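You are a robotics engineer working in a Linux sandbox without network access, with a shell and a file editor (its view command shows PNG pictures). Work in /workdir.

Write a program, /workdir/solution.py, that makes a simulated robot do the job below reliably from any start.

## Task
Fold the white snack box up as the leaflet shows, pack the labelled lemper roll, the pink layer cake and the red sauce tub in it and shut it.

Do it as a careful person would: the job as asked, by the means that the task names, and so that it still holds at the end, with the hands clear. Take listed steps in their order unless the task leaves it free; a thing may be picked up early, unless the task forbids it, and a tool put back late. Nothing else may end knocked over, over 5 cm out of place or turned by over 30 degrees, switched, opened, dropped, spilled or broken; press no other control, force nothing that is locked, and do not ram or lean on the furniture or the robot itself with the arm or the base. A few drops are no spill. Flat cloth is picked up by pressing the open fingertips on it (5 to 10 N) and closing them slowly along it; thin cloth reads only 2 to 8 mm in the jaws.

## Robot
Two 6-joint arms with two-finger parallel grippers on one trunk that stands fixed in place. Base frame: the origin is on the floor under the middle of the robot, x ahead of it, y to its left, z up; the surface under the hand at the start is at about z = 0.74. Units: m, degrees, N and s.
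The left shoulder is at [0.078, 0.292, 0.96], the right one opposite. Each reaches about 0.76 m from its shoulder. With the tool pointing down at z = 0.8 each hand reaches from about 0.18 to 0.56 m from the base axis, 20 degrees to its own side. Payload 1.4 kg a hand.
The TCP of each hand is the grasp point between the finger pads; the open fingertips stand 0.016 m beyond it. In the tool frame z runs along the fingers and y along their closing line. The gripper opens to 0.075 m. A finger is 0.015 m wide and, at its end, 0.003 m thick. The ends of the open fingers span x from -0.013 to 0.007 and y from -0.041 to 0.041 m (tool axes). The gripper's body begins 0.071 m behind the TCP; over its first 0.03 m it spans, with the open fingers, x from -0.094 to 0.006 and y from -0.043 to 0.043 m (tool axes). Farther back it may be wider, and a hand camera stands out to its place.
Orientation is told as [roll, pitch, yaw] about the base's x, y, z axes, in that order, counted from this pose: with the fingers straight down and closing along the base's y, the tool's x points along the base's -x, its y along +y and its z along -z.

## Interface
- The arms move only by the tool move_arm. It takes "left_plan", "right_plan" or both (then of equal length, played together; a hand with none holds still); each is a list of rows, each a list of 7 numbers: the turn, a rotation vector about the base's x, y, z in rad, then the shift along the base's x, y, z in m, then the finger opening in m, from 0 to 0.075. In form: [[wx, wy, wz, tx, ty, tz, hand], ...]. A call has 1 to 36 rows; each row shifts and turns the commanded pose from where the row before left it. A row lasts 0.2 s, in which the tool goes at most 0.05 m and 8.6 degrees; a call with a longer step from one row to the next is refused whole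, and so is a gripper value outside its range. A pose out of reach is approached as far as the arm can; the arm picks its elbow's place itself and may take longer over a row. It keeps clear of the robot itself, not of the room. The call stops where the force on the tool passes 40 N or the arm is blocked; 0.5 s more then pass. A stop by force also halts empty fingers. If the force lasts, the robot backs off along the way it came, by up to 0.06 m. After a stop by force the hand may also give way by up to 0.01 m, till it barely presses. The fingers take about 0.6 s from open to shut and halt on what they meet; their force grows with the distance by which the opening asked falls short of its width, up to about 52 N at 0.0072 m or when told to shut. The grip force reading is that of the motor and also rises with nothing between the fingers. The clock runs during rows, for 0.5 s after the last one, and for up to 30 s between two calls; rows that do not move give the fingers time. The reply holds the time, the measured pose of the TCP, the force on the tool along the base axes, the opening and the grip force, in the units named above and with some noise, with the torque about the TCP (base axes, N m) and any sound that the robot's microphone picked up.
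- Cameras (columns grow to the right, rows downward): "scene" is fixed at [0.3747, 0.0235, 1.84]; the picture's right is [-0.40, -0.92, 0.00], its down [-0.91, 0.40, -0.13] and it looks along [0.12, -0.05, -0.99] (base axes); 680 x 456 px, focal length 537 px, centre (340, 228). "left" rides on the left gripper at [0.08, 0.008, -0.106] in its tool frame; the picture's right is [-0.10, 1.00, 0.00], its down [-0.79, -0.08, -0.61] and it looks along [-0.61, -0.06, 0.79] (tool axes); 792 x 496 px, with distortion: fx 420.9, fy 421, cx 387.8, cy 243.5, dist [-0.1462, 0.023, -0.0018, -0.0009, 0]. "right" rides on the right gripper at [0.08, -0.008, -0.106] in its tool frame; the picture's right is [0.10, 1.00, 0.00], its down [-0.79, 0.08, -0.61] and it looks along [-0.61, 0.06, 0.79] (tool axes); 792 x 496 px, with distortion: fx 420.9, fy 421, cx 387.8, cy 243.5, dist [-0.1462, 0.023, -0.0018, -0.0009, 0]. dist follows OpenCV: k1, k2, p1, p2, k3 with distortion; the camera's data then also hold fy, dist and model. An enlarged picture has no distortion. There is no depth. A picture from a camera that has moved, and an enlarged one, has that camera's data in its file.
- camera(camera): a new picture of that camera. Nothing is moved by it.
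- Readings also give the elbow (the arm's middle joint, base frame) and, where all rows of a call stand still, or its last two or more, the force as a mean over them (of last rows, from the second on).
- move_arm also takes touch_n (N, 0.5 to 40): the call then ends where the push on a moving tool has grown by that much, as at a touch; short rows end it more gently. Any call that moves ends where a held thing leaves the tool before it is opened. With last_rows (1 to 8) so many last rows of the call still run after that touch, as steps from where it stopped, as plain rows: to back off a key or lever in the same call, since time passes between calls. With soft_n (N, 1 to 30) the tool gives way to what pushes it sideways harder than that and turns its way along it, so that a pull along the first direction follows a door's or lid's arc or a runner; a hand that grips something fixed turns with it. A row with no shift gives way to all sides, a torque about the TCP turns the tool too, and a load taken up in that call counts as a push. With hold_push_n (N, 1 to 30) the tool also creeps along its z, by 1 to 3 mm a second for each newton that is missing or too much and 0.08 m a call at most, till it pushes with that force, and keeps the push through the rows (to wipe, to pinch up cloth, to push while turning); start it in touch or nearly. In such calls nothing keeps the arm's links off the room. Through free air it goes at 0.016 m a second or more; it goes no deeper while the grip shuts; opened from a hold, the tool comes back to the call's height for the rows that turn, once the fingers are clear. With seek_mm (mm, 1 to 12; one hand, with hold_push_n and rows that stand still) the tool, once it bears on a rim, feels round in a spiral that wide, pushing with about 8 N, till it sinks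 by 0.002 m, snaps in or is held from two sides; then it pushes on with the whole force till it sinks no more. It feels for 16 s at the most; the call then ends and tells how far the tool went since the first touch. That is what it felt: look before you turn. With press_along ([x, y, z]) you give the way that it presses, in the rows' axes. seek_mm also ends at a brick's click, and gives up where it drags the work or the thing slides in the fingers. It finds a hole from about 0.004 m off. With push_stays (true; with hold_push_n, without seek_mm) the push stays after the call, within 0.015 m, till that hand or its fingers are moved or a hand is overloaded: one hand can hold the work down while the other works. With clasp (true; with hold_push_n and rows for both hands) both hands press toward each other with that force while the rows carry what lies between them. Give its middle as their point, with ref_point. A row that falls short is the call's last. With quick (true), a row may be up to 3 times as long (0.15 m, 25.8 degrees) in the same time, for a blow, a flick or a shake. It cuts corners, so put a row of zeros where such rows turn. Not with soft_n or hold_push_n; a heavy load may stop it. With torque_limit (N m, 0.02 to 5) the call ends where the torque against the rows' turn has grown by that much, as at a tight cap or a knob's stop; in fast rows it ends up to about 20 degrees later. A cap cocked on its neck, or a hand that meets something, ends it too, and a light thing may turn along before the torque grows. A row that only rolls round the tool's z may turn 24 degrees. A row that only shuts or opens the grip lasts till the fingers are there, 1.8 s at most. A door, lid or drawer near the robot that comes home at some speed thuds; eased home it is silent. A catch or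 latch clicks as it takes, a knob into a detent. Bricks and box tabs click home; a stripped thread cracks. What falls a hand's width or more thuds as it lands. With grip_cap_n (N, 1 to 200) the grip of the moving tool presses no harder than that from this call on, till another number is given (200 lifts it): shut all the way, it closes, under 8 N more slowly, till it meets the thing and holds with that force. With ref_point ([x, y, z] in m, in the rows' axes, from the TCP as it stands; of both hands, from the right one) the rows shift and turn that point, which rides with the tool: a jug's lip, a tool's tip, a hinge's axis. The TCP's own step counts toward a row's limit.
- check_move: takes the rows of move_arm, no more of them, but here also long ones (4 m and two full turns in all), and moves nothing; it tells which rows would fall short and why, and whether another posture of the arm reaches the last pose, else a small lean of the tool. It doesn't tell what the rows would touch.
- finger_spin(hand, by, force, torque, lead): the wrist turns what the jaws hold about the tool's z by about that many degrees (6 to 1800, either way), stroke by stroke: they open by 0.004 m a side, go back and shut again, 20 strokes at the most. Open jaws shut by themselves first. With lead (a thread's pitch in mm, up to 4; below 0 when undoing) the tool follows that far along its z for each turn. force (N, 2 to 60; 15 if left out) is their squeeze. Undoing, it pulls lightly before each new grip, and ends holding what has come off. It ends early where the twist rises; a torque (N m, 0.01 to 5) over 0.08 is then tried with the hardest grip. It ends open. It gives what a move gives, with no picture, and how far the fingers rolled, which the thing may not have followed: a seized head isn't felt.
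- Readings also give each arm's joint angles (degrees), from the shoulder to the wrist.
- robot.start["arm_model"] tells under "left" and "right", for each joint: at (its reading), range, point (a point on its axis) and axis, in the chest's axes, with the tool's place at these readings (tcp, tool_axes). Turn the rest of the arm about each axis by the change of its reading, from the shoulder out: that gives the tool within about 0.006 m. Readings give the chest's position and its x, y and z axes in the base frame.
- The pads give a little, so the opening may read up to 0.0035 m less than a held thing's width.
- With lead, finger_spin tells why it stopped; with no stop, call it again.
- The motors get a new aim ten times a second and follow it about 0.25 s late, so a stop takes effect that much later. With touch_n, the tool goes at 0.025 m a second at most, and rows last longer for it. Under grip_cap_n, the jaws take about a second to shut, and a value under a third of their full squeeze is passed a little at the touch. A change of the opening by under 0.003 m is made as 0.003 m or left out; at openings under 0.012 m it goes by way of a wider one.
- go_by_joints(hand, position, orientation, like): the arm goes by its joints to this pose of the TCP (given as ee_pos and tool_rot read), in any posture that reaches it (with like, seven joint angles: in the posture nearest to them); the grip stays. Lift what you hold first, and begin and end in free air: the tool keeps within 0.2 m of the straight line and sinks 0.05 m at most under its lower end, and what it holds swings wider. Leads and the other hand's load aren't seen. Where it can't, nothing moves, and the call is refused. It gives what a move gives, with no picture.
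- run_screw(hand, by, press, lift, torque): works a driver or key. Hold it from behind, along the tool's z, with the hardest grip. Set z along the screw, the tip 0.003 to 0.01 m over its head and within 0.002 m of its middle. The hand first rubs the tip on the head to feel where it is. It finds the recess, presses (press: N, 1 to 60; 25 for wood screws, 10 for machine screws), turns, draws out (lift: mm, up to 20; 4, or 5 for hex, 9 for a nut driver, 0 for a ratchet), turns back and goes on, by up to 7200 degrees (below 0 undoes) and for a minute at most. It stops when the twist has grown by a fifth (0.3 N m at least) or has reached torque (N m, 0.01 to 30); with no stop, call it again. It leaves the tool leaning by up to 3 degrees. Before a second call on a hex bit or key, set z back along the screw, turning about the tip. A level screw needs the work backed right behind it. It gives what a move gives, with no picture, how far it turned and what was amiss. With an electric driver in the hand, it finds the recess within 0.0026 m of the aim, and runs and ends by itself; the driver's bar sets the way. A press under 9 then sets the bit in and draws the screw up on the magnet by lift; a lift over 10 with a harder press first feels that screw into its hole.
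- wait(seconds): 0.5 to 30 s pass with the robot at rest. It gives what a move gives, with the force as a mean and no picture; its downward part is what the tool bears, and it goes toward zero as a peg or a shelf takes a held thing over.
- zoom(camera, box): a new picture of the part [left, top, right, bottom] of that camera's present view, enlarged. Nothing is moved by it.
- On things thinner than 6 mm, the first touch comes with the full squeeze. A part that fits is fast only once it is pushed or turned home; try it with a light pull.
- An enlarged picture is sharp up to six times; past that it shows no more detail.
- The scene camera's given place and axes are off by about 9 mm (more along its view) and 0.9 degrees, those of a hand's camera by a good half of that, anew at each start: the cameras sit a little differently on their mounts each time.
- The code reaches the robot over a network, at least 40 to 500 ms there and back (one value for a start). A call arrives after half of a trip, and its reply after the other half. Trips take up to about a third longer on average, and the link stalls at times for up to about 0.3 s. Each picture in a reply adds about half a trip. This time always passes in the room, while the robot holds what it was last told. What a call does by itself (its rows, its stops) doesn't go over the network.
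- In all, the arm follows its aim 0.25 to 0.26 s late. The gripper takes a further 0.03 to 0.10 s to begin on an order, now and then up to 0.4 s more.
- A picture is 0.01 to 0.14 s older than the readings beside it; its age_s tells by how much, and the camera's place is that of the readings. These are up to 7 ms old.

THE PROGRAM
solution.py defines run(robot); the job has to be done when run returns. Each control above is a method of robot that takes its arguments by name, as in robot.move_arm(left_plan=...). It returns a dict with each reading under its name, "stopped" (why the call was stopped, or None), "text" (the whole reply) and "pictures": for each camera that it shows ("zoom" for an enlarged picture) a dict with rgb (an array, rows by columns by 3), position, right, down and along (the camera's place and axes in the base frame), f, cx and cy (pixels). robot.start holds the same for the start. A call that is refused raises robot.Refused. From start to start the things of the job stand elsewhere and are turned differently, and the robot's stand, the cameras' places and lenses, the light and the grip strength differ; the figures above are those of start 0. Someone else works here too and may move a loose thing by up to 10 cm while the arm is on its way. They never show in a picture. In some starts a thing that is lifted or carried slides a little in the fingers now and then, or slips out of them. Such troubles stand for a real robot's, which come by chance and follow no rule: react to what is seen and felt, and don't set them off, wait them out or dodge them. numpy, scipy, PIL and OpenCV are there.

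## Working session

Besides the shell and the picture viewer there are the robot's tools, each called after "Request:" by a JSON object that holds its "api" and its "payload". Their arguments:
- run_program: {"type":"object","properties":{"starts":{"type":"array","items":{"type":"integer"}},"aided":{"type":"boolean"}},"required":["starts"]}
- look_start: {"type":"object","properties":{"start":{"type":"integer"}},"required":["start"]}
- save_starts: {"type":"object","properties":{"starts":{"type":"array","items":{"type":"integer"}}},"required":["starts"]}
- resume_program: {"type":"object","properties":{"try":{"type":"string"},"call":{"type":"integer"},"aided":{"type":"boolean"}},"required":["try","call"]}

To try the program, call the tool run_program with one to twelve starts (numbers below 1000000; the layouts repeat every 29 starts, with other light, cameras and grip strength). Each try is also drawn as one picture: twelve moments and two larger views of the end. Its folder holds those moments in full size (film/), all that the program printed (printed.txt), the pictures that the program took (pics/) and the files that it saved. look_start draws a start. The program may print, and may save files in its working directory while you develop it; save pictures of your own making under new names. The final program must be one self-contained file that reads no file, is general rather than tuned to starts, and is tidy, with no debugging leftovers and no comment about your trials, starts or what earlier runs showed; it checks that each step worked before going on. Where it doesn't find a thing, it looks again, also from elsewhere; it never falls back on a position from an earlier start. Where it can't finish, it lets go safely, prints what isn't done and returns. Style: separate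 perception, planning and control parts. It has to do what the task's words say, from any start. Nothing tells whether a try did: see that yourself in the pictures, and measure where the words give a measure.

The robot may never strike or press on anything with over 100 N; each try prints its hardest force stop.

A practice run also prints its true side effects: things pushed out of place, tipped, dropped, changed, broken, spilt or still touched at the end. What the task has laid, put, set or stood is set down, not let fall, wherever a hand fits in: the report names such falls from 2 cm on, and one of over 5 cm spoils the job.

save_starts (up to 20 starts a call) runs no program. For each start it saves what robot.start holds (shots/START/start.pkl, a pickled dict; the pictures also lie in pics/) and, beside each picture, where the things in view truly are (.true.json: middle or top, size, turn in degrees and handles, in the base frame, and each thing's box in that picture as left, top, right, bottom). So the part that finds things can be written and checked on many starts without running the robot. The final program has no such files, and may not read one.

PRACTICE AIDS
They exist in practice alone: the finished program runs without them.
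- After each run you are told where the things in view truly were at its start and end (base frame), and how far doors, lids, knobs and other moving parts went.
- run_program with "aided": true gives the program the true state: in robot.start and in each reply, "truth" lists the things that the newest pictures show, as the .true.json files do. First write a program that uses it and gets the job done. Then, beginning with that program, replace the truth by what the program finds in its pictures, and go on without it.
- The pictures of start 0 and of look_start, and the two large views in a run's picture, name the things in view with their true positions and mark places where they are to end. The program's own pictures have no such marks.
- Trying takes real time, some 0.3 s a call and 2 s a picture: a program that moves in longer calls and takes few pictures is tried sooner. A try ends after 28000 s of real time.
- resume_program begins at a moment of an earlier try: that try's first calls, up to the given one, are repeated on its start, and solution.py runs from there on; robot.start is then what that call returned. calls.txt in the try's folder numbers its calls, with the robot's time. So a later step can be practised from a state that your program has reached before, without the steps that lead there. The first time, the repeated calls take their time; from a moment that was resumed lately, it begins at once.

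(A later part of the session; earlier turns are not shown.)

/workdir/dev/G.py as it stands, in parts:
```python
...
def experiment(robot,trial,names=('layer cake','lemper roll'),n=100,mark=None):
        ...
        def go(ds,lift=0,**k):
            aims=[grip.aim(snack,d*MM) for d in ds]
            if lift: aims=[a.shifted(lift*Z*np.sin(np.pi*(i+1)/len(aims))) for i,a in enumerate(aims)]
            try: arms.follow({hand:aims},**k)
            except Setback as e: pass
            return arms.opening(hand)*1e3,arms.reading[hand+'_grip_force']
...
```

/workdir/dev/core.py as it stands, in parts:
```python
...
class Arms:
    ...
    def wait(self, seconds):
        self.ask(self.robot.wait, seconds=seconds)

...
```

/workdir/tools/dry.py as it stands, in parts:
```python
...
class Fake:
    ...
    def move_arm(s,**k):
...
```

Request:
{"api": "run_program", "payload": {"starts": [66,95,124,153], "aided": true}}

```text
start 66: the program ran to its end; ended at 1195 s after 368 calls; force stops 0; side effects: sb cake broken; picture: runs/097_start66/film.png
truly, at the start (base frame, m): white snack box middle [0.346, -0.155, 0.741], turned -89.0 degrees; labelled lemper roll middle [0.389, 0.161, 0.757], turned 149.0 degrees; white snack box inside top [0.35, -0.155, 0.743], turned -89.0 degrees; pink layer cake middle [0.448, 0.078, 0.751], turned -124.0 degrees; red sauce tub middle [0.282, -0.449, 0.753], turned -166.0 degrees; white snack box left front ear middle [0.251, -0.035, 0.741], turned to -0.0 degrees (shut 90.0, open 0.0); white snack box left wall top middle [0.343, 0.012, 0.741], turned to 0.0 degrees (shut 90.0, open 0.0); white snack box left inner wall middle [0.342, 0.047, 0.741], turned to 0.0 degrees (shut 90.0, open 0.0);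 white snack box left outer wall middle [0.344, -0.024, 0.741], turned to 0.0 degrees (shut 90.0, open 0.0); white snack box right outer wall middle [0.349, -0.286, 0.741], turned to 0.0 degrees (shut 90.0, open 0.0); white snack box right wall top middle [0.35, -0.322, 0.741], turned to 0.0 degrees (shut 90.0, open 0.0); white snack box right front ear middle [0.256, -0.279, 0.741], turned to -0.0 degrees (shut 90.0, open 0.0); white snack box right inner wall middle [0.35, -0.357, 0.741], turned to 0.0 degrees (shut 90.0, open 0.0); white snack box right back ear middle [0.441, -0.276, 0.741], turned to 0.0 degrees (shut 90.0, open 0.0); white snack box left back ear middle [0.437, -0.031, 0.741], turned to 0.0 degrees (shut 90.0, open 0.0); white snack box front wall middle [0.253, -0.157, 0.741], turned to 0.0 degrees (shut 90.0, open 0.0)
truly, at the end (base frame, m): white snack box middle [0.346, -0.155, 0.741], turned -89.0 degrees; labelled lemper roll middle [0.389, 0.161, 0.757], turned 149.0 degrees; white snack box inside top [0.35, -0.155, 0.743], turned -89.0 degrees; pink layer cake middle [0.422, 0.095, 0.751], turned -123.0 degrees; red sauce tub middle [0.282, -0.449, 0.753], turned -166.0 degrees; white snack box right inner wall middle [0.35, -0.357, 0.741], turned to 0.0 degrees (shut 90.0, open 0.0); white snack box right wall top middle [0.35, -0.322, 0.741], turned to 0.0 degrees (shut 90.0, open 0.0); white snack box right front ear middle [0.256, -0.279, 0.741], turned to -0.0 degrees (shut 90.0, open 0.0); white snack box right outer wall middle [0.349, -0.286, 0.741], turned to 0.0 degrees (shut 90.0, open 0.0); white snack box right back ear middle [0.441, -0.276, 0.741], turned to 0.0 degrees (shut 90.0, open 0.0); white snack box front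 wall middle [0.253, -0.157, 0.741], turned to 0.0 degrees (shut 90.0, open 0.0); white snack box right lid wing middle [0.536, -0.263, 0.741], turned to 0.0 degrees (shut 90.0, open 0.0); white snack box back wall middle [0.44, -0.153, 0.741], turned to -0.0 degrees (shut 90.0, open 0.0); white snack box lid middle [0.533, -0.151, 0.741], turned to -0.0 degrees (shut 90.0, open 0.0); white snack box left inner wall middle [0.342, 0.047, 0.741], turned to 0.0 degrees (shut 90.0, open 0.0); white snack box left front ear middle [0.251, -0.035, 0.741], turned to -0.0 degrees (shut 90.0, open 0.0)
truly, parts that move: white snack box left front ear turns from 90 (shut) to 0 (open) degrees: -0 at the start, -0 to -0 on the way, -0 at the end; white snack box left wall top turns from 90 (shut) to 0 (open) degrees: 0 at the start, 0 to 0 on the way, 0 at the end; white snack box left inner wall turns from 90 (shut) to 0 (open) degrees: 0 at the start, 0 to 0 on the way, 0 at the end; white snack box left outer wall turns from 90 (shut) to 0 (open) degrees: 0 at the start, 0 to 0 on the way, 0 at the end; white snack box right outer wall turns from 90 (shut) to 0 (open) degrees: 0 at the start, 0 to 0 on the way, 0 at the end; white snack box right wall top turns from 90 (shut) to 0 (open) degrees: 0 at the start, 0 to 0 on the way, 0 at the end; white snack box right front ear turns from 90 (shut) to 0 (open) degrees: -0 at the start, -0 to -0 on the way, -0 at the end; white snack box right inner wall turns from 90 (shut) to 0 (open) degrees: 0 at the start, 0 to 0 on the way, 0 at the end
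ok | setbacks 0 | lid=-0.0

start 95: the program ran to its end; ended at 1163 s after 353 calls; force stops 0; side effects: sb cake broken; picture: runs/097_start95/film.png
truly, at the start (base frame, m): white snack box middle [0.346, -0.155, 0.741], turned -89.0 degrees; labelled lemper roll middle [0.389, 0.161, 0.757], turned 149.0 degrees; white snack box inside top [0.35, -0.155, 0.743], turned -89.0 degrees; pink layer cake middle [0.448, 0.078, 0.751], turned -124.0 degrees; red sauce tub middle [0.282, -0.449, 0.753], turned -166.0 degrees; white snack box left front ear middle [0.251, -0.035, 0.741], turned to -0.0 degrees (shut 90.0, open 0.0); white snack box left inner wall middle [0.342, 0.047, 0.741], turned to 0.0 degrees (shut 90.0, open 0.0); white snack box left wall top middle [0.343, 0.012, 0.741], turned to 0.0 degrees (shut 90.0, open 0.0); white snack box left outer wall middle [0.344, -0.024, 0.741], turned to 0.0 degrees (shut 90.0, open 0.0); white snack box right outer wall middle [0.349, -0.286, 0.741], turned to 0.0 degrees (shut 90.0, open 0.0); white snack box right wall top middle [0.35, -0.322, 0.741], turned to 0.0 degrees (shut 90.0, open 0.0); white snack box left back ear middle [0.437, -0.031, 0.741], turned to 0.0 degrees (shut 90.0, open 0.0); white snack box right front ear middle [0.256, -0.279, 0.741], turned to -0.0 degrees (shut 90.0, open 0.0); white snack box right inner wall middle [0.35, -0.357, 0.741], turned to 0.0 degrees (shut 90.0, open 0.0); white snack box front wall middle [0.253, -0.157, 0.741], turned to 0.0 degrees (shut 90.0, open 0.0); white snack box right back ear middle [0.441, -0.276, 0.741], turned to 0.0 degrees (shut 90.0, open 0.0)
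truly, at the end (base frame, m): white snack box middle [0.346, -0.155, 0.741], turned -89.0 degrees; labelled lemper roll middle [0.389, 0.161, 0.757], turned 149.0 degrees; white snack box inside top [0.35, -0.155, 0.743], turned -89.0 degrees; pink layer cake middle [0.413, 0.101, 0.751], turned -121.0 degrees; red sauce tub middle [0.282, -0.449, 0.753], turned -166.0 degrees; white snack box right inner wall middle [0.35, -0.357, 0.741], turned to 0.0 degrees (shut 90.0, open 0.0); white snack box right wall top middle [0.35, -0.322, 0.741], turned to 0.0 degrees (shut 90.0, open 0.0); white snack box right front ear middle [0.256, -0.279, 0.741], turned to -0.0 degrees (shut 90.0, open 0.0); white snack box right outer wall middle [0.349, -0.286, 0.741], turned to 0.0 degrees (shut 90.0, open 0.0); white snack box right back ear middle [0.441, -0.276, 0.741], turned to 0.0 degrees (shut 90.0, open 0.0); white snack box front wall middle [0.253, -0.157, 0.741], turned to 0.0 degrees (shut 90.0, open 0.0); white snack box right lid wing middle [0.536, -0.263, 0.741], turned to 0.0 degrees (shut 90.0, open 0.0); white snack box back wall middle [0.44, -0.153, 0.741], turned to -0.0 degrees (shut 90.0, open 0.0); white snack box lid middle [0.533, -0.151, 0.741], turned to -0.0 degrees (shut 90.0, open 0.0); white snack box left inner wall middle [0.342, 0.047, 0.741], turned to 0.0 degrees (shut 90.0, open 0.0); white snack box left front ear middle [0.251, -0.035, 0.741], turned to -0.0 degrees (shut 90.0, open 0.0)
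truly, parts that move: white snack box left front ear turns from 90 (shut) to 0 (open) degrees: -0 at the start, -0 to -0 on the way, -0 at the end; white snack box left inner wall turns from 90 (shut) to 0 (open) degrees: 0 at the start, 0 to 0 on the way, 0 at the end; white snack box left wall top turns from 90 (shut) to 0 (open) degrees: 0 at the start, 0 to 0 on the way, 0 at the end; white snack box left outer wall turns from 90 (shut) to 0 (open) degrees: 0 at the start, 0 to 0 on the way, 0 at the end; white snack box right outer wall turns from 90 (shut) to 0 (open) degrees: 0 at the start, 0 to 0 on the way, 0 at the end; white snack box right wall top turns from 90 (shut) to 0 (open) degrees: 0 at the start, 0 to 0 on the way, 0 at the end; white snack box left back ear turns from 90 (shut) to 0 (open) degrees: 0 at the start, 0 to 0 on the way, 0 at the end; white snack box right front ear turns from 90 (shut) to 0 (open) degrees: -0 at the start, -0 to -0 on the way, -0 at the end
ok | setbacks 0 | lid=-0.0

start 124: the program ran to its end; ended at 58 s after 41 calls; force stops 0; side effects: none; picture: runs/097_start124/film.png
truly, at the start (base frame, m): white snack box middle [0.346, -0.155, 0.741], turned -89.0 degrees; labelled lemper roll middle [0.389, 0.161, 0.757], turned 149.0 degrees; white snack box inside top [0.35, -0.155, 0.743], turned -89.0 degrees; pink layer cake middle [0.448, 0.078, 0.751], turned -124.0 degrees; red sauce tub middle [0.282, -0.449, 0.753], turned -166.0 degrees; white snack box right outer wall middle [0.349, -0.286, 0.741], turned to 0.0 degrees (shut 90.0, open 0.0); white snack box right wall top middle [0.35, -0.322, 0.741], turned to 0.0 degrees (shut 90.0, open 0.0); white snack box right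 front ear middle [0.256, -0.279, 0.741], turned to -0.0 degrees (shut 90.0, open 0.0); white snack box right back ear middle [0.442, -0.276, 0.741], turned to 0.0 degrees (shut 90.0, open 0.0); white snack box right inner wall middle [0.35, -0.357, 0.741], turned to 0.0 degrees (shut 90.0, open 0.0); white snack box front wall middle [0.253, -0.157, 0.741], turned to 0.0 degrees (shut 90.0, open 0.0); white snack box back wall middle [0.441, -0.153, 0.741], turned to -0.0 degrees (shut 90.0, open 0.0); white snack box right lid wing middle [0.536, -0.262, 0.741], turned to 0.0 degrees (shut 90.0, open 0.0); white snack box lid middle [0.533, -0.151, 0.741], turned to -0.0 degrees (shut 90.0, open 0.0); white snack box left outer wall middle [0.344, -0.024, 0.741], turned to 0.0 degrees (shut 90.0, open 0.0); white snack box left front ear middle [0.251, -0.034, 0.741], turned to -0.0 degrees (shut 90.0, open 0.0)
truly, at the end (base frame, m): white snack box middle [0.346, -0.155, 0.741], turned -89.0 degrees; labelled lemper roll middle [0.389, 0.161, 0.757], turned 149.0 degrees; white snack box inside top [0.35, -0.155, 0.743], turned -89.0 degrees; pink layer cake middle [0.531, 0.133, 0.751], turned -138.0 degrees; red sauce tub middle [0.282, -0.449, 0.753], turned -166.0 degrees; white snack box right inner wall middle [0.35, -0.357, 0.741], turned to 0.0 degrees (shut 90.0, open 0.0); white snack box right wall top middle [0.35, -0.322, 0.741], turned to 0.0 degrees (shut 90.0, open 0.0); white snack box right front ear middle [0.256, -0.279, 0.741], turned to -0.0 degrees (shut 90.0, open 0.0); white snack box right outer wall middle [0.349, -0.286, 0.741], turned to 0.0 degrees (shut 90.0, open 0.0); white snack box right back ear middle [0.442, -0.276, 0.741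], turned to 0.0 degrees (shut 90.0, open 0.0); white snack box front wall middle [0.253, -0.157, 0.741], turned to 0.0 degrees (shut 90.0, open 0.0); white snack box right lid wing middle [0.536, -0.262, 0.741], turned to 0.0 degrees (shut 90.0, open 0.0); white snack box back wall middle [0.441, -0.153, 0.741], turned to -0.0 degrees (shut 90.0, open 0.0); white snack box lid middle [0.533, -0.151, 0.741], turned to -0.0 degrees (shut 90.0, open 0.0); white snack box left inner wall middle [0.342, 0.047, 0.741], turned to 0.0 degrees (shut 90.0, open 0.0); white snack box left front ear middle [0.251, -0.034, 0.741], turned to -0.0 degrees (shut 90.0, open 0.0)
truly, parts that move: white snack box right outer wall turns from 90 (shut) to 0 (open) degrees: 0 at the start, 0 to 0 on the way, 0 at the end; white snack box right wall top turns from 90 (shut) to 0 (open) degrees: 0 at the start, 0 to 0 on the way, 0 at the end; white snack box right front ear turns from 90 (shut) to 0 (open) degrees: -0 at the start, -0 to -0 on the way, -0 at the end; white snack box right back ear turns from 90 (shut) to 0 (open) degrees: 0 at the start, 0 to 0 on the way, 0 at the end; white snack box right inner wall turns from 90 (shut) to 0 (open) degrees: 0 at the start, 0 to 0 on the way, 0 at the end; white snack box front wall turns from 90 (shut) to 0 (open) degrees: 0 at the start, 0 to 0 on the way, 0 at the end; white snack box back wall turns from 90 (shut) to 0 (open) degrees: -0 at the start, -0 to -0 on the way, -0 at the end; white snack box right lid wing turns from 90 (shut) to 0 (open) degrees: 0 at the start, 0 to 0 on the way, 0 at the end
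ok | setbacks 0 | lid=-0.0

start 153: the program ran to its end; ended at 989 s after 317 calls; force stops 0; side effects: sb cake broken; picture: runs/097_start153/film.png
truly, at the start (base frame, m): white snack box middle [0.346, -0.155, 0.741], turned -89.0 degrees; labelled lemper roll middle [0.389, 0.161, 0.757], turned 149.0 degrees; white snack box inside top [0.35, -0.155, 0.743], turned -89.0 degrees; pink layer cake middle [0.448, 0.078, 0.751], turned -124.0 degrees; red sauce tub middle [0.282, -0.449, 0.753], turned -166.0 degrees; white snack box right outer wall middle [0.349, -0.286, 0.741], turned to 0.0 degrees (shut 90.0, open 0.0); white snack box right wall top middle [0.35, -0.322, 0.741], turned to 0.0 degrees (shut 90.0, open 0.0); white snack box right inner wall middle [0.35, -0.357, 0.741], turned to 0.0 degrees (shut 90.0, open 0.0); white snack box right front ear middle [0.256, -0.279, 0.741], turned to -0.0 degrees (shut 90.0, open 0.0); white snack box right back ear middle [0.441, -0.276, 0.741], turned to 0.0 degrees (shut 90.0, open 0.0); white snack box left front ear middle [0.251, -0.035, 0.741], turned to -0.0 degrees (shut 90.0, open 0.0); white snack box left wall top middle [0.343, 0.012, 0.741], turned to 0.0 degrees (shut 90.0, open 0.0); white snack box left inner wall middle [0.342, 0.047, 0.741], turned to 0.0 degrees (shut 90.0, open 0.0); white snack box left outer wall middle [0.344, -0.024, 0.741], turned to 0.0 degrees (shut 90.0, open 0.0); white snack box front wall middle [0.253, -0.157, 0.741], turned to 0.0 degrees (shut 90.0, open 0.0); white snack box back wall middle [0.44, -0.153, 0.741], turned to -0.0 degrees (shut 90.0, open 0.0)
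truly, at the end (base frame, m): white snack box middle [0.346, -0.155, 0.741], turned -89.0 degrees; labelled lemper roll middle [0.389, 0.161, 0.757], turned 149.0 degrees; white snack box inside top [0.35, -0.155, 0.743], turned -89.0 degrees; pink layer cake middle [0.414, 0.1, 0.751], turned -124.0 degrees; red sauce tub middle [0.282, -0.449, 0.753], turned -166.0 degrees; white snack box right inner wall middle [0.35, -0.357, 0.741], turned to 0.0 degrees (shut 90.0, open 0.0); white snack box right wall top middle [0.35, -0.322, 0.741], turned to 0.0 degrees (shut 90.0, open 0.0); white snack box right front ear middle [0.256, -0.279, 0.741], turned to -0.0 degrees (shut 90.0, open 0.0); white snack box right outer wall middle [0.349, -0.286, 0.741], turned to 0.0 degrees (shut 90.0, open 0.0); white snack box right back ear middle [0.441, -0.276, 0.741], turned to 0.0 degrees (shut 90.0, open 0.0); white snack box front wall middle [0.253, -0.157, 0.741], turned to 0.0 degrees (shut 90.0, open 0.0); white snack box right lid wing middle [0.536, -0.263, 0.741], turned to 0.0 degrees (shut 90.0, open 0.0); white snack box back wall middle [0.44, -0.153, 0.741], turned to -0.0 degrees (shut 90.0, open 0.0); white snack box lid middle [0.533, -0.151, 0.741], turned to -0.0 degrees (shut 90.0, open 0.0); white snack box left front ear middle [0.251, -0.035, 0.741], turned to -0.0 degrees (shut 90.0, open 0.0); white snack box left inner wall middle [0.342, 0.047, 0.741], turned to 0.0 degrees (shut 90.0, open 0.0)
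truly, parts that move: white snack box right outer wall turns from 90 (shut) to 0 (open) degrees: 0 at the start, 0 to 0 on the way, 0 at the end; white snack box right wall top turns from 90 (shut) to 0 (open) degrees: 0 at the start, 0 to 0 on the way, 0 at the end; white snack box right inner wall turns from 90 (shut) to 0 (open) degrees: 0 at the start, 0 to 0 on the way, 0 at the end; white snack box right front ear turns from 90 (shut) to 0 (open) degrees: -0 at the start, -0 to -0 on the way, -0 at the end; white snack box right back ear turns from 90 (shut) to 0 (open) degrees: 0 at the start, 0 to 0 on the way, 0 at the end; white snack box left front ear turns from 90 (shut) to 0 (open) degrees: -0 at the start, -0 to -0 on the way, -0 at the end; white snack box left wall top turns from 90 (shut) to 0 (open) degrees: 0 at the start, 0 to 0 on the way, 0 at the end; white snack box left inner wall turns from 90 (shut) to 0 (open) degrees: 0 at the start, 0 to 0 on the way, 0 at the end
ok | setbacks 0 | lid=-0.0
```

```bash
cd /workdir; for d in runs/097_*; do echo $d; grep -h "^>" $d/log.txt; grep -c NOTE $d/log.txt; done
```

```text
runs/097_start124
> layer cake
> o 0
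> g 0
> o .
> g 0
0
runs/097_start153
> layer cake
> o 99a9abbcbb99a9ba7bcbaaac9aabbc9cc9bbaab99bcaabab99a9c9a899889aa977a87799a76355466344454552330
> g 22232222222222225222332232222322232222232223222222222224334522224624553316262252163331222622X
> o .........................................................................4...............0...
> g 23222222322223225222232122223233222323223222223222222224334523225524542326262352263231212622X
0
runs/097_start66
> layer cake
> o acc9ababc998aaabbab89aaaaaab3667667637666767757756676678646856355576553776734464666144456556363544535543544535
> g 22232222123522223126322121221231222272222221232133322222363234732321226221263423222734432322626243373136233361
> o .8.....................................................4...........................3..........................
> g 25242222233532222226222221226322222262222222142333322225363232632322336222263324222634333222626233262235243272
0
runs/097_start95
> layer cake
> o 9caaaca7888a9aa7ba758366755573433343545222434022333000211232333210223222042220222012212022012021200020100
> g 322212243322322523262722222223122223211566331823222676344322122335322221733337322633232622541533366516260
> o .....66....7....75..........2.......2....................................................................
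> g 322225553224333546262612222363232212622565232623222666343222222236323222733226232723233621531623266525360
0
```

```bash
cd /workdir; cat > solution.py <<'E'
def run(robot):
    k=0
    with open('log.txt','w') as f:
        for cap,ds in ((200,[3.2,4,5,6,7,8,10,13,16,20,24,28,32,36,40,44]),(12,[3.2,4,5,6,7,8,10,13,16,20,24,28,32,36,40,44]),(5,[3.2,4,5,6,7,8,9,10,11,12,14,16,18,20,22,24]),(1,[3.2,4,5,6,7,8,9,10,11,12,14,16,18,20,22,24])):
            for rep in range(2):
                out=''
                for d in ds:
                    robot.move_arm(left_plan=[[0,0,0,0,0,0,0.075]],grip_cap_n=200)
                    r=robot.move_arm(left_plan=[[0,0,0,0,0,0,0.030+d/1e3]]*2); k+=1; o0=r['left_opening']*1e3
                    r=robot.move_arm(left_plan=[[0,0,0,0,0,0.0012*(-1)**k,0.030]],grip_cap_n=cap)
                    r2=robot.wait(seconds=0.5)
                    out+=' %.0f:%.1f%s>%.1f'%(o0,r['left_opening']*1e3,'(%.0f)'%r['left_grip_force'] if r['left_grip_force']>1 else '',r2['left_opening']*1e3)
                print(cap,out,file=f,flush=True)
E
```

```text
(no output)
```

Request:
{"api": "run_program", "payload": {"starts": [66], "aided": true}}

```text
start 66: the program ran to its end; ended at 606 s after 512 calls; force stops 0; side effects: none; picture: runs/098_start66/film.png
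truly, at the start (base frame, m): white snack box middle [0.346, -0.155, 0.741], turned -89.0 degrees; labelled lemper roll middle [0.389, 0.161, 0.757], turned 149.0 degrees; white snack box inside top [0.35, -0.155, 0.743], turned -89.0 degrees; pink layer cake middle [0.448, 0.078, 0.751], turned -124.0 degrees; red sauce tub middle [0.282, -0.449, 0.753], turned -166.0 degrees; white snack box left front ear middle [0.251, -0.035, 0.741], turned to -0.0 degrees (shut 90.0, open 0.0); white snack box left wall top middle [0.343, 0.012, 0.741], turned to 0.0 degrees (shut 90.0, open 0.0); white snack box left inner wall middle [0.342, 0.047, 0.741], turned to 0.0 degrees (shut 90.0, open 0.0); white snack box left outer wall middle [0.344, -0.024, 0.741], turned to 0.0 degrees (shut 90.0, open 0.0); white snack box right outer wall middle [0.349, -0.286, 0.741], turned to 0.0 degrees (shut 90.0, open 0.0); white snack box right wall top middle [0.35, -0.322, 0.741], turned to 0.0 degrees (shut 90.0, open 0.0); white snack box right front ear middle [0.256, -0.279, 0.741], turned to -0.0 degrees (shut 90.0, open 0.0); white snack box right inner wall middle [0.35, -0.357, 0.741], turned to 0.0 degrees (shut 90.0, open 0.0); white snack box right back ear middle [0.441, -0.276, 0.741], turned to 0.0 degrees (shut 90.0, open 0.0); white snack box left back ear middle [0.437, -0.031, 0.741], turned to 0.0 degrees (shut 90.0, open 0.0); white snack box front wall middle [0.253, -0.157, 0.741], turned to 0.0 degrees (shut 90.0, open 0.0)
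truly, at the end (base frame, m): white snack box middle [0.346, -0.155, 0.741], turned -89.0 degrees; labelled lemper roll middle [0.389, 0.161, 0.757], turned 149.0 degrees; white snack box inside top [0.35, -0.155, 0.743], turned -89.0 degrees; pink layer cake middle [0.448, 0.078, 0.751], turned -124.0 degrees; red sauce tub middle [0.282, -0.449, 0.753], turned -166.0 degrees; white snack box left front ear middle [0.251, -0.035, 0.741], turned to -0.0 degrees (shut 90.0, open 0.0); white snack box left wall top middle [0.343, 0.012, 0.741], turned to 0.0 degrees (shut 90.0, open 0.0); white snack box left inner wall middle [0.342, 0.047, 0.741], turned to 0.0 degrees (shut 90.0, open 0.0); white snack box left outer wall middle [0.344, -0.024, 0.741], turned to 0.0 degrees (shut 90.0, open 0.0); white snack box right outer wall middle [0.349, -0.286, 0.741], turned to 0.0 degrees (shut 90.0, open 0.0); white snack box right wall top middle [0.35, -0.322, 0.741], turned to 0.0 degrees (shut 90.0, open 0.0); white snack box right front ear middle [0.256, -0.279, 0.741], turned to -0.0 degrees (shut 90.0, open 0.0); white snack box right inner wall middle [0.35, -0.357, 0.741], turned to 0.0 degrees (shut 90.0, open 0.0); white snack box right back ear middle [0.441, -0.276, 0.741], turned to 0.0 degrees (shut 90.0, open 0.0); white snack box left back ear middle [0.437, -0.031, 0.741], turned to 0.0 degrees (shut 90.0, open 0.0); white snack box front wall middle [0.253, -0.157, 0.741], turned to 0.0 degrees (shut 90.0, open 0.0)
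truly, parts that move: white snack box left front ear turns from 90 (shut) to 0 (open) degrees: -0 at the start, -0 to -0 on the way, -0 at the end; white snack box left wall top turns from 90 (shut) to 0 (open) degrees: 0 at the start, 0 to 0 on the way, 0 at the end; white snack box left inner wall turns from 90 (shut) to 0 (open) degrees: 0 at the start, 0 to 0 on the way, 0 at the end; white snack box left outer wall turns from 90 (shut) to 0 (open) degrees: 0 at the start, 0 to 0 on the way, 0 at the end; white snack box right outer wall turns from 90 (shut) to 0 (open) degrees: 0 at the start, 0 to 0 on the way, 0 at the end; white snack box right wall top turns from 90 (shut) to 0 (open) degrees: 0 at the start, 0 to 0 on the way, 0 at the end; white snack box right front ear turns from 90 (shut) to 0 (open) degrees: -0 at the start, -0 to -0 on the way, -0 at the end; white snack box right inner wall turns from 90 (shut) to 0 (open) degrees: 0 at the start, 0 to 0 on the way, 0 at the end
```

```bash
cd /workdir; cat runs/098_*/log.txt; sed -n 2,13p runs/098_*/calls.txt | tr '\n' ';'
```

```text
200  33:30.1>30.1 35:29.4>29.4 35:30.1>30.1 36:29.7>29.7 37:30.1>30.1 38:29.7>29.7 40:30.1>30.1 43:29.7>29.7 46:30.1>30.1 50:30.4>30.4 54:30.1>30.1 58:29.7>29.7 62:30.1>30.1 66:29.7>29.7 70:29.7>29.7 75:30.1>30.1
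200  33:30.1>30.1 34:30.4>30.4 35:30.1>30.1 36:30.1>30.1 37:30.1>30.1 38:30.1>30.1 40:29.7>29.7 43:29.7>29.7 46:30.1>30.1 50:30.1>30.1 54:30.1>30.1 58:29.7>29.7 62:29.7>29.7 66:30.1>30.1 70:30.1>30.1 74:30.1>30.1
12  34:29.4>29.4 34:30.4>30.4 35:31.1>31.1 36:29.7>29.7 37:29.7>29.7 38:31.1>31.1 40:29.7>29.7 43:33.9>31.1 46:37.1>31.1 50:30.4>30.4 54:38.1>29.0 58:45.8>30.8 62:52.8>35.0 66:45.1>30.4 70:52.2>37.1 75:66.5>48.6
12  33:29.0>29.0 34:30.4>30.4 35:29.0>29.0 36:30.1>30.1 37:29.7>29.7 38:29.0>29.0 40:31.1>31.1 43:31.1>31.1 46:33.9>30.8 50:33.9>31.1 54:36.4>30.1 58:45.8>31.1 62:43.7>31.8 66:47.9>32.9 70:59.8>43.0 74:62.6>47.6
5  33:29.4>29.4 34:29.0>29.0 35:30.8>30.8 36:29.0>29.0 37:30.1>30.1 38:31.1>31.1 39:28.7>28.7 40:29.7>29.7 41:30.4>30.4 42:30.1>30.1 44:31.1>31.1 46:36.0>30.1 48:35.0>29.0 50:30.8>30.8 52:36.0>30.1 54:35.0>29.0
5  33:30.1>30.1 35:30.8>30.8 35:29.0>29.0 36:28.7>28.7 37:30.1>30.1 38:31.1>31.1 39:29.0>29.0 40:30.1>30.1 41:30.8>30.8 42:31.8>29.0 44:30.8>30.8 46:35.3>29.4 48:38.1>29.0 50:28.7>28.7 52:36.0>30.1 54:38.1>29.0
1  33:29.0>29.0 35:30.4>30.4 35:29.0>29.0 36:28.7>28.7 37:28.0>31.1 38:27.6>30.8 39:29.0>29.0 40:30.1>30.1 41:28.0>30.8 42:29.0>29.0 44:28.0>28.0 46:30.1>30.1 48:29.0>29.0 50:33.9>31.1 52:33.9>30.8 54:37.4>28.7
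1  33:29.0>29.0 35:30.4>30.4 35:29.0>29.0 36:28.7>28.7 37:30.1>30.1 38:28.0>28.0 39:28.7>28.7 40:30.1>30.1 41:30.8>27.6 42:29.7>29.7 44:30.4>30.4 46:30.1>30.1 48:31.8>29.0 50:33.9>31.1 52:33.9>30.8 54:37.4>28.7
2 2.0 s move_arm;3 3.4 s move_arm;4 4.5 s wait;5 5.5 s move_arm;6 6.7 s move_arm;7 8.0 s move_arm;8 9.1 s wait;9 10.4 s move_arm;10 11.6 s move_arm;11 12.4 s move_arm;12 13.5 s wait;13 15.1 s move_arm;
```

```bash
cd /workdir; cat > solution.py <<'E'
import sys,os; sys.path.insert(0,'/workdir/dev')
from G import *
def trial(go,k,cake,w):
    if k==0: go([12]*3); go([6]*3)
    d=(0.5-0.5*(k//2)) if cake else -0.7*(k//2)
    a=go([d+6.4]*2); b=go([d+3.2]*2); c=go([d]); e=go([d]*4)
    print('= ask %.1f: %.1f/%.1f %.1f/%.1f %.1f/%.1f'%(w+d,*b,*c,*e),end='\n' if k%2 else '  ')
    return (e,)
def run(robot): experiment(robot,trial,n=18,mark='097/0')
E
grep MARK runs/097_start66/log.txt | head -1
```

```text
MARK 0 call 26 t=30
```

Request:
{"api": "resume_program", "payload": {"try": "runs/097_start66", "call": 26, "aided": true}}

```text
start 66: the program ran to its end; ended at 247 s after 176 calls; force stops 0; side effects: sb roll broken; picture: runs/099_start66/film.png
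truly, at the start (base frame, m): white snack box middle [0.346, -0.155, 0.741], turned -89.0 degrees; labelled lemper roll middle [0.389, 0.161, 0.757], turned 149.0 degrees; white snack box inside top [0.35, -0.155, 0.743], turned -89.0 degrees; pink layer cake middle [0.448, 0.078, 0.751], turned -124.0 degrees; red sauce tub middle [0.282, -0.449, 0.753], turned -166.0 degrees; white snack box left front ear middle [0.251, -0.035, 0.741], turned to -0.0 degrees (shut 90.0, open 0.0); white snack box left wall top middle [0.343, 0.012, 0.741], turned to 0.0 degrees (shut 90.0, open 0.0); white snack box left inner wall middle [0.342, 0.047, 0.741], turned to 0.0 degrees (shut 90.0, open 0.0); white snack box left outer wall middle [0.344, -0.024, 0.741], turned to 0.0 degrees (shut 90.0, open 0.0); white snack box right outer wall middle [0.349, -0.286, 0.741], turned to 0.0 degrees (shut 90.0, open 0.0); white snack box right wall top middle [0.35, -0.322, 0.741], turned to 0.0 degrees (shut 90.0, open 0.0); white snack box right front ear middle [0.256, -0.279, 0.741], turned to -0.0 degrees (shut 90.0, open 0.0); white snack box right inner wall middle [0.35, -0.357, 0.741], turned to 0.0 degrees (shut 90.0, open 0.0); white snack box right back ear middle [0.441, -0.276, 0.741], turned to 0.0 degrees (shut 90.0, open 0.0); white snack box left back ear middle [0.437, -0.031, 0.741], turned to 0.0 degrees (shut 90.0, open 0.0); white snack box front wall middle [0.253, -0.157, 0.741], turned to 0.0 degrees (shut 90.0, open 0.0)
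truly, at the end (base frame, m): white snack box middle [0.346, -0.155, 0.741], turned -89.0 degrees; labelled lemper roll middle [0.389, 0.161, 0.757], turned 149.0 degrees; white snack box inside top [0.35, -0.155, 0.743], turned -89.0 degrees; pink layer cake middle [0.448, 0.08, 0.751], turned -125.0 degrees; red sauce tub middle [0.282, -0.449, 0.753], turned -166.0 degrees; white snack box right inner wall middle [0.35, -0.357, 0.741], turned to 0.0 degrees (shut 90.0, open 0.0); white snack box right wall top middle [0.35, -0.322, 0.741], turned to 0.0 degrees (shut 90.0, open 0.0); white snack box right front ear middle [0.256, -0.279, 0.741], turned to -0.0 degrees (shut 90.0, open 0.0); white snack box right outer wall middle [0.349, -0.286, 0.741], turned to 0.0 degrees (shut 90.0, open 0.0); white snack box right back ear middle [0.441, -0.276, 0.741], turned to 0.0 degrees (shut 90.0, open 0.0); white snack box front wall middle [0.253, -0.157, 0.741], turned to 0.0 degrees (shut 90.0, open 0.0); white snack box right lid wing middle [0.536, -0.263, 0.741], turned to 0.0 degrees (shut 90.0, open 0.0); white snack box back wall middle [0.44, -0.153, 0.741], turned to -0.0 degrees (shut 90.0, open 0.0); white snack box lid middle [0.533, -0.151, 0.741], turned to -0.0 degrees (shut 90.0, open 0.0); white snack box left inner wall middle [0.342, 0.047, 0.741], turned to 0.0 degrees (shut 90.0, open 0.0); white snack box left front ear middle [0.251, -0.035, 0.741], turned to -0.0 degrees (shut 90.0, open 0.0)
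truly, parts that move: white snack box left front ear turns from 90 (shut) to 0 (open) degrees: -0 at the start, -0 to -0 on the way, -0 at the end; white snack box left wall top turns from 90 (shut) to 0 (open) degrees: 0 at the start, 0 to 0 on the way, 0 at the end; white snack box left inner wall turns from 90 (shut) to 0 (open) degrees: 0 at the start, 0 to 0 on the way, 0 at the end; white snack box left outer wall turns from 90 (shut) to 0 (open) degrees: 0 at the start, 0 to 0 on the way, 0 at the end; white snack box right outer wall turns from 90 (shut) to 0 (open) degrees: 0 at the start, 0 to 0 on the way, 0 at the end; white snack box right wall top turns from 90 (shut) to 0 (open) degrees: 0 at the start, 0 to 0 on the way, 0 at the end; white snack box right front ear turns from 90 (shut) to 0 (open) degrees: -0 at the start, -0 to -0 on the way, -0 at the end; white snack box right inner wall turns from 90 (shut) to 0 (open) degrees: 0 at the start, 0 to 0 on the way, 0 at the end
ok | setbacks 0 | lid=-0.0
```

```bash
cd /workdir; grep -h "= ask" runs/099_*/log.txt
```

```text
= ask 32.5: 35.0/0.1 31.8/0.3 31.8/0.4  = ask 32.5: 36.0/0.1 31.8/0.0 31.8/0.3
= ask 32.0: 35.0/0.1 31.8/0.0 31.8/0.2  = ask 32.0: 35.0/0.1 32.2/0.1 32.2/0.1
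= ask 31.5: 35.0/0.1 31.5/2.0 31.5/2.0  = ask 31.5: 35.3/0.0 31.5/1.5 31.5/0.6
= ask 31.0: 34.7/0.0 30.8/1.3 30.8/1.8  = ask 31.0: 33.9/0.1 31.1/2.0 31.1/1.3
= ask 30.5: 33.3/0.0 30.4/1.8 30.4/1.3  = ask 30.5: 33.6/0.1 30.8/1.4 30.8/2.0
= ask 30.0: 32.9/0.1 30.1/1.9 30.1/2.2  = ask 30.0: 33.3/0.0 29.0/3.1 29.0/3.5
= ask 29.5: 33.3/0.0 29.7/2.8 29.7/2.6    NOTE 93 stopped in row 1 (left hand): the held thing left the tool; the commanded pose is now the measured one
= ask 29.5: 32.5/0.1 29.0/3.4 29.0/3.1
= ask 29.0: 32.2/0.1 27.6/5.7 27.6/5.9  = ask 29.0: 31.8/0.5 28.0/6.0 28.0/5.4
= ask 28.5: 31.8/0.6 27.3/7.0 27.3/7.2  = ask 28.5: 32.2/0.0 28.7/3.9 28.7/3.3
= ask 38.0: 40.9/0.1 37.8/0.8 38.1/0.5  = ask 38.0: 40.9/0.1 38.1/1.1 38.1/1.5
= ask 37.3: 40.3/0.2 37.4/1.5 37.4/1.5  = ask 37.3: 40.6/0.0 35.3/2.2 38.1/0.0
= ask 36.6: 40.3/0.1 36.7/2.8 36.7/2.9  = ask 36.6: 39.5/0.1 36.7/2.1 37.1/3.2
= ask 35.9: 38.8/0.0 34.3/4.0 34.7/3.4  = ask 35.9: 38.5/0.1 36.0/1.7 36.0/2.1
= ask 35.2: 38.1/0.3 33.6/2.2 33.6/2.4  = ask 35.2: 38.5/0.0 33.6/3.0 33.6/2.2
= ask 34.5: 38.1/2.1 32.2/4.8 34.3/0.1  = ask 34.5: 37.4/0.1 34.3/0.2 34.3/0.0
= ask 33.8: 37.4/0.1 33.6/1.2 33.6/1.3  = ask 33.8: 36.4/0.0 33.6/0.2 33.6/0.6
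= ask 33.1: 36.7/0.1 32.9/1.6 32.9/0.5  = ask 33.1: 36.0/0.1 33.3/1.5 33.3/1.5
= ask 32.4: 36.0/0.1 32.2/1.0 32.2/1.0  = ask 32.4: 35.3/0.1 32.5/1.2 32.5/1.5
```

```bash
cd /workdir
cat > solution.py <<'E'
import sys,os; sys.path.insert(0,'/workdir/dev')
from G import *
mode,step,cap={66:('A',3.3,200),95:('B',10,200),124:('C',3.9,1.5),153:('D',3.9,3)}[int(os.getcwd().split('start')[-1])]
D={}
def trial(go,k,cake,w):
    if k==0: go([12]*3); go([6]*3); D['d']=-1.8 if cake else -2.0
    d=D['d']
    go([d+step+4,d+step],grip_cap_n=200); c=go([d],grip_cap_n=cap); e=go([d]*6,lift=0.008)
    if max(c[1],e[1])<0.6: D['d']-=0.7
    return (w+d-10*(not cake),c[1]),(c[0]-10*(not cake),c[1]),(e[0]-10*(not cake),e[1])
def run(robot): experiment(robot,trial,n=130)
E
```

```text
(no output)
```

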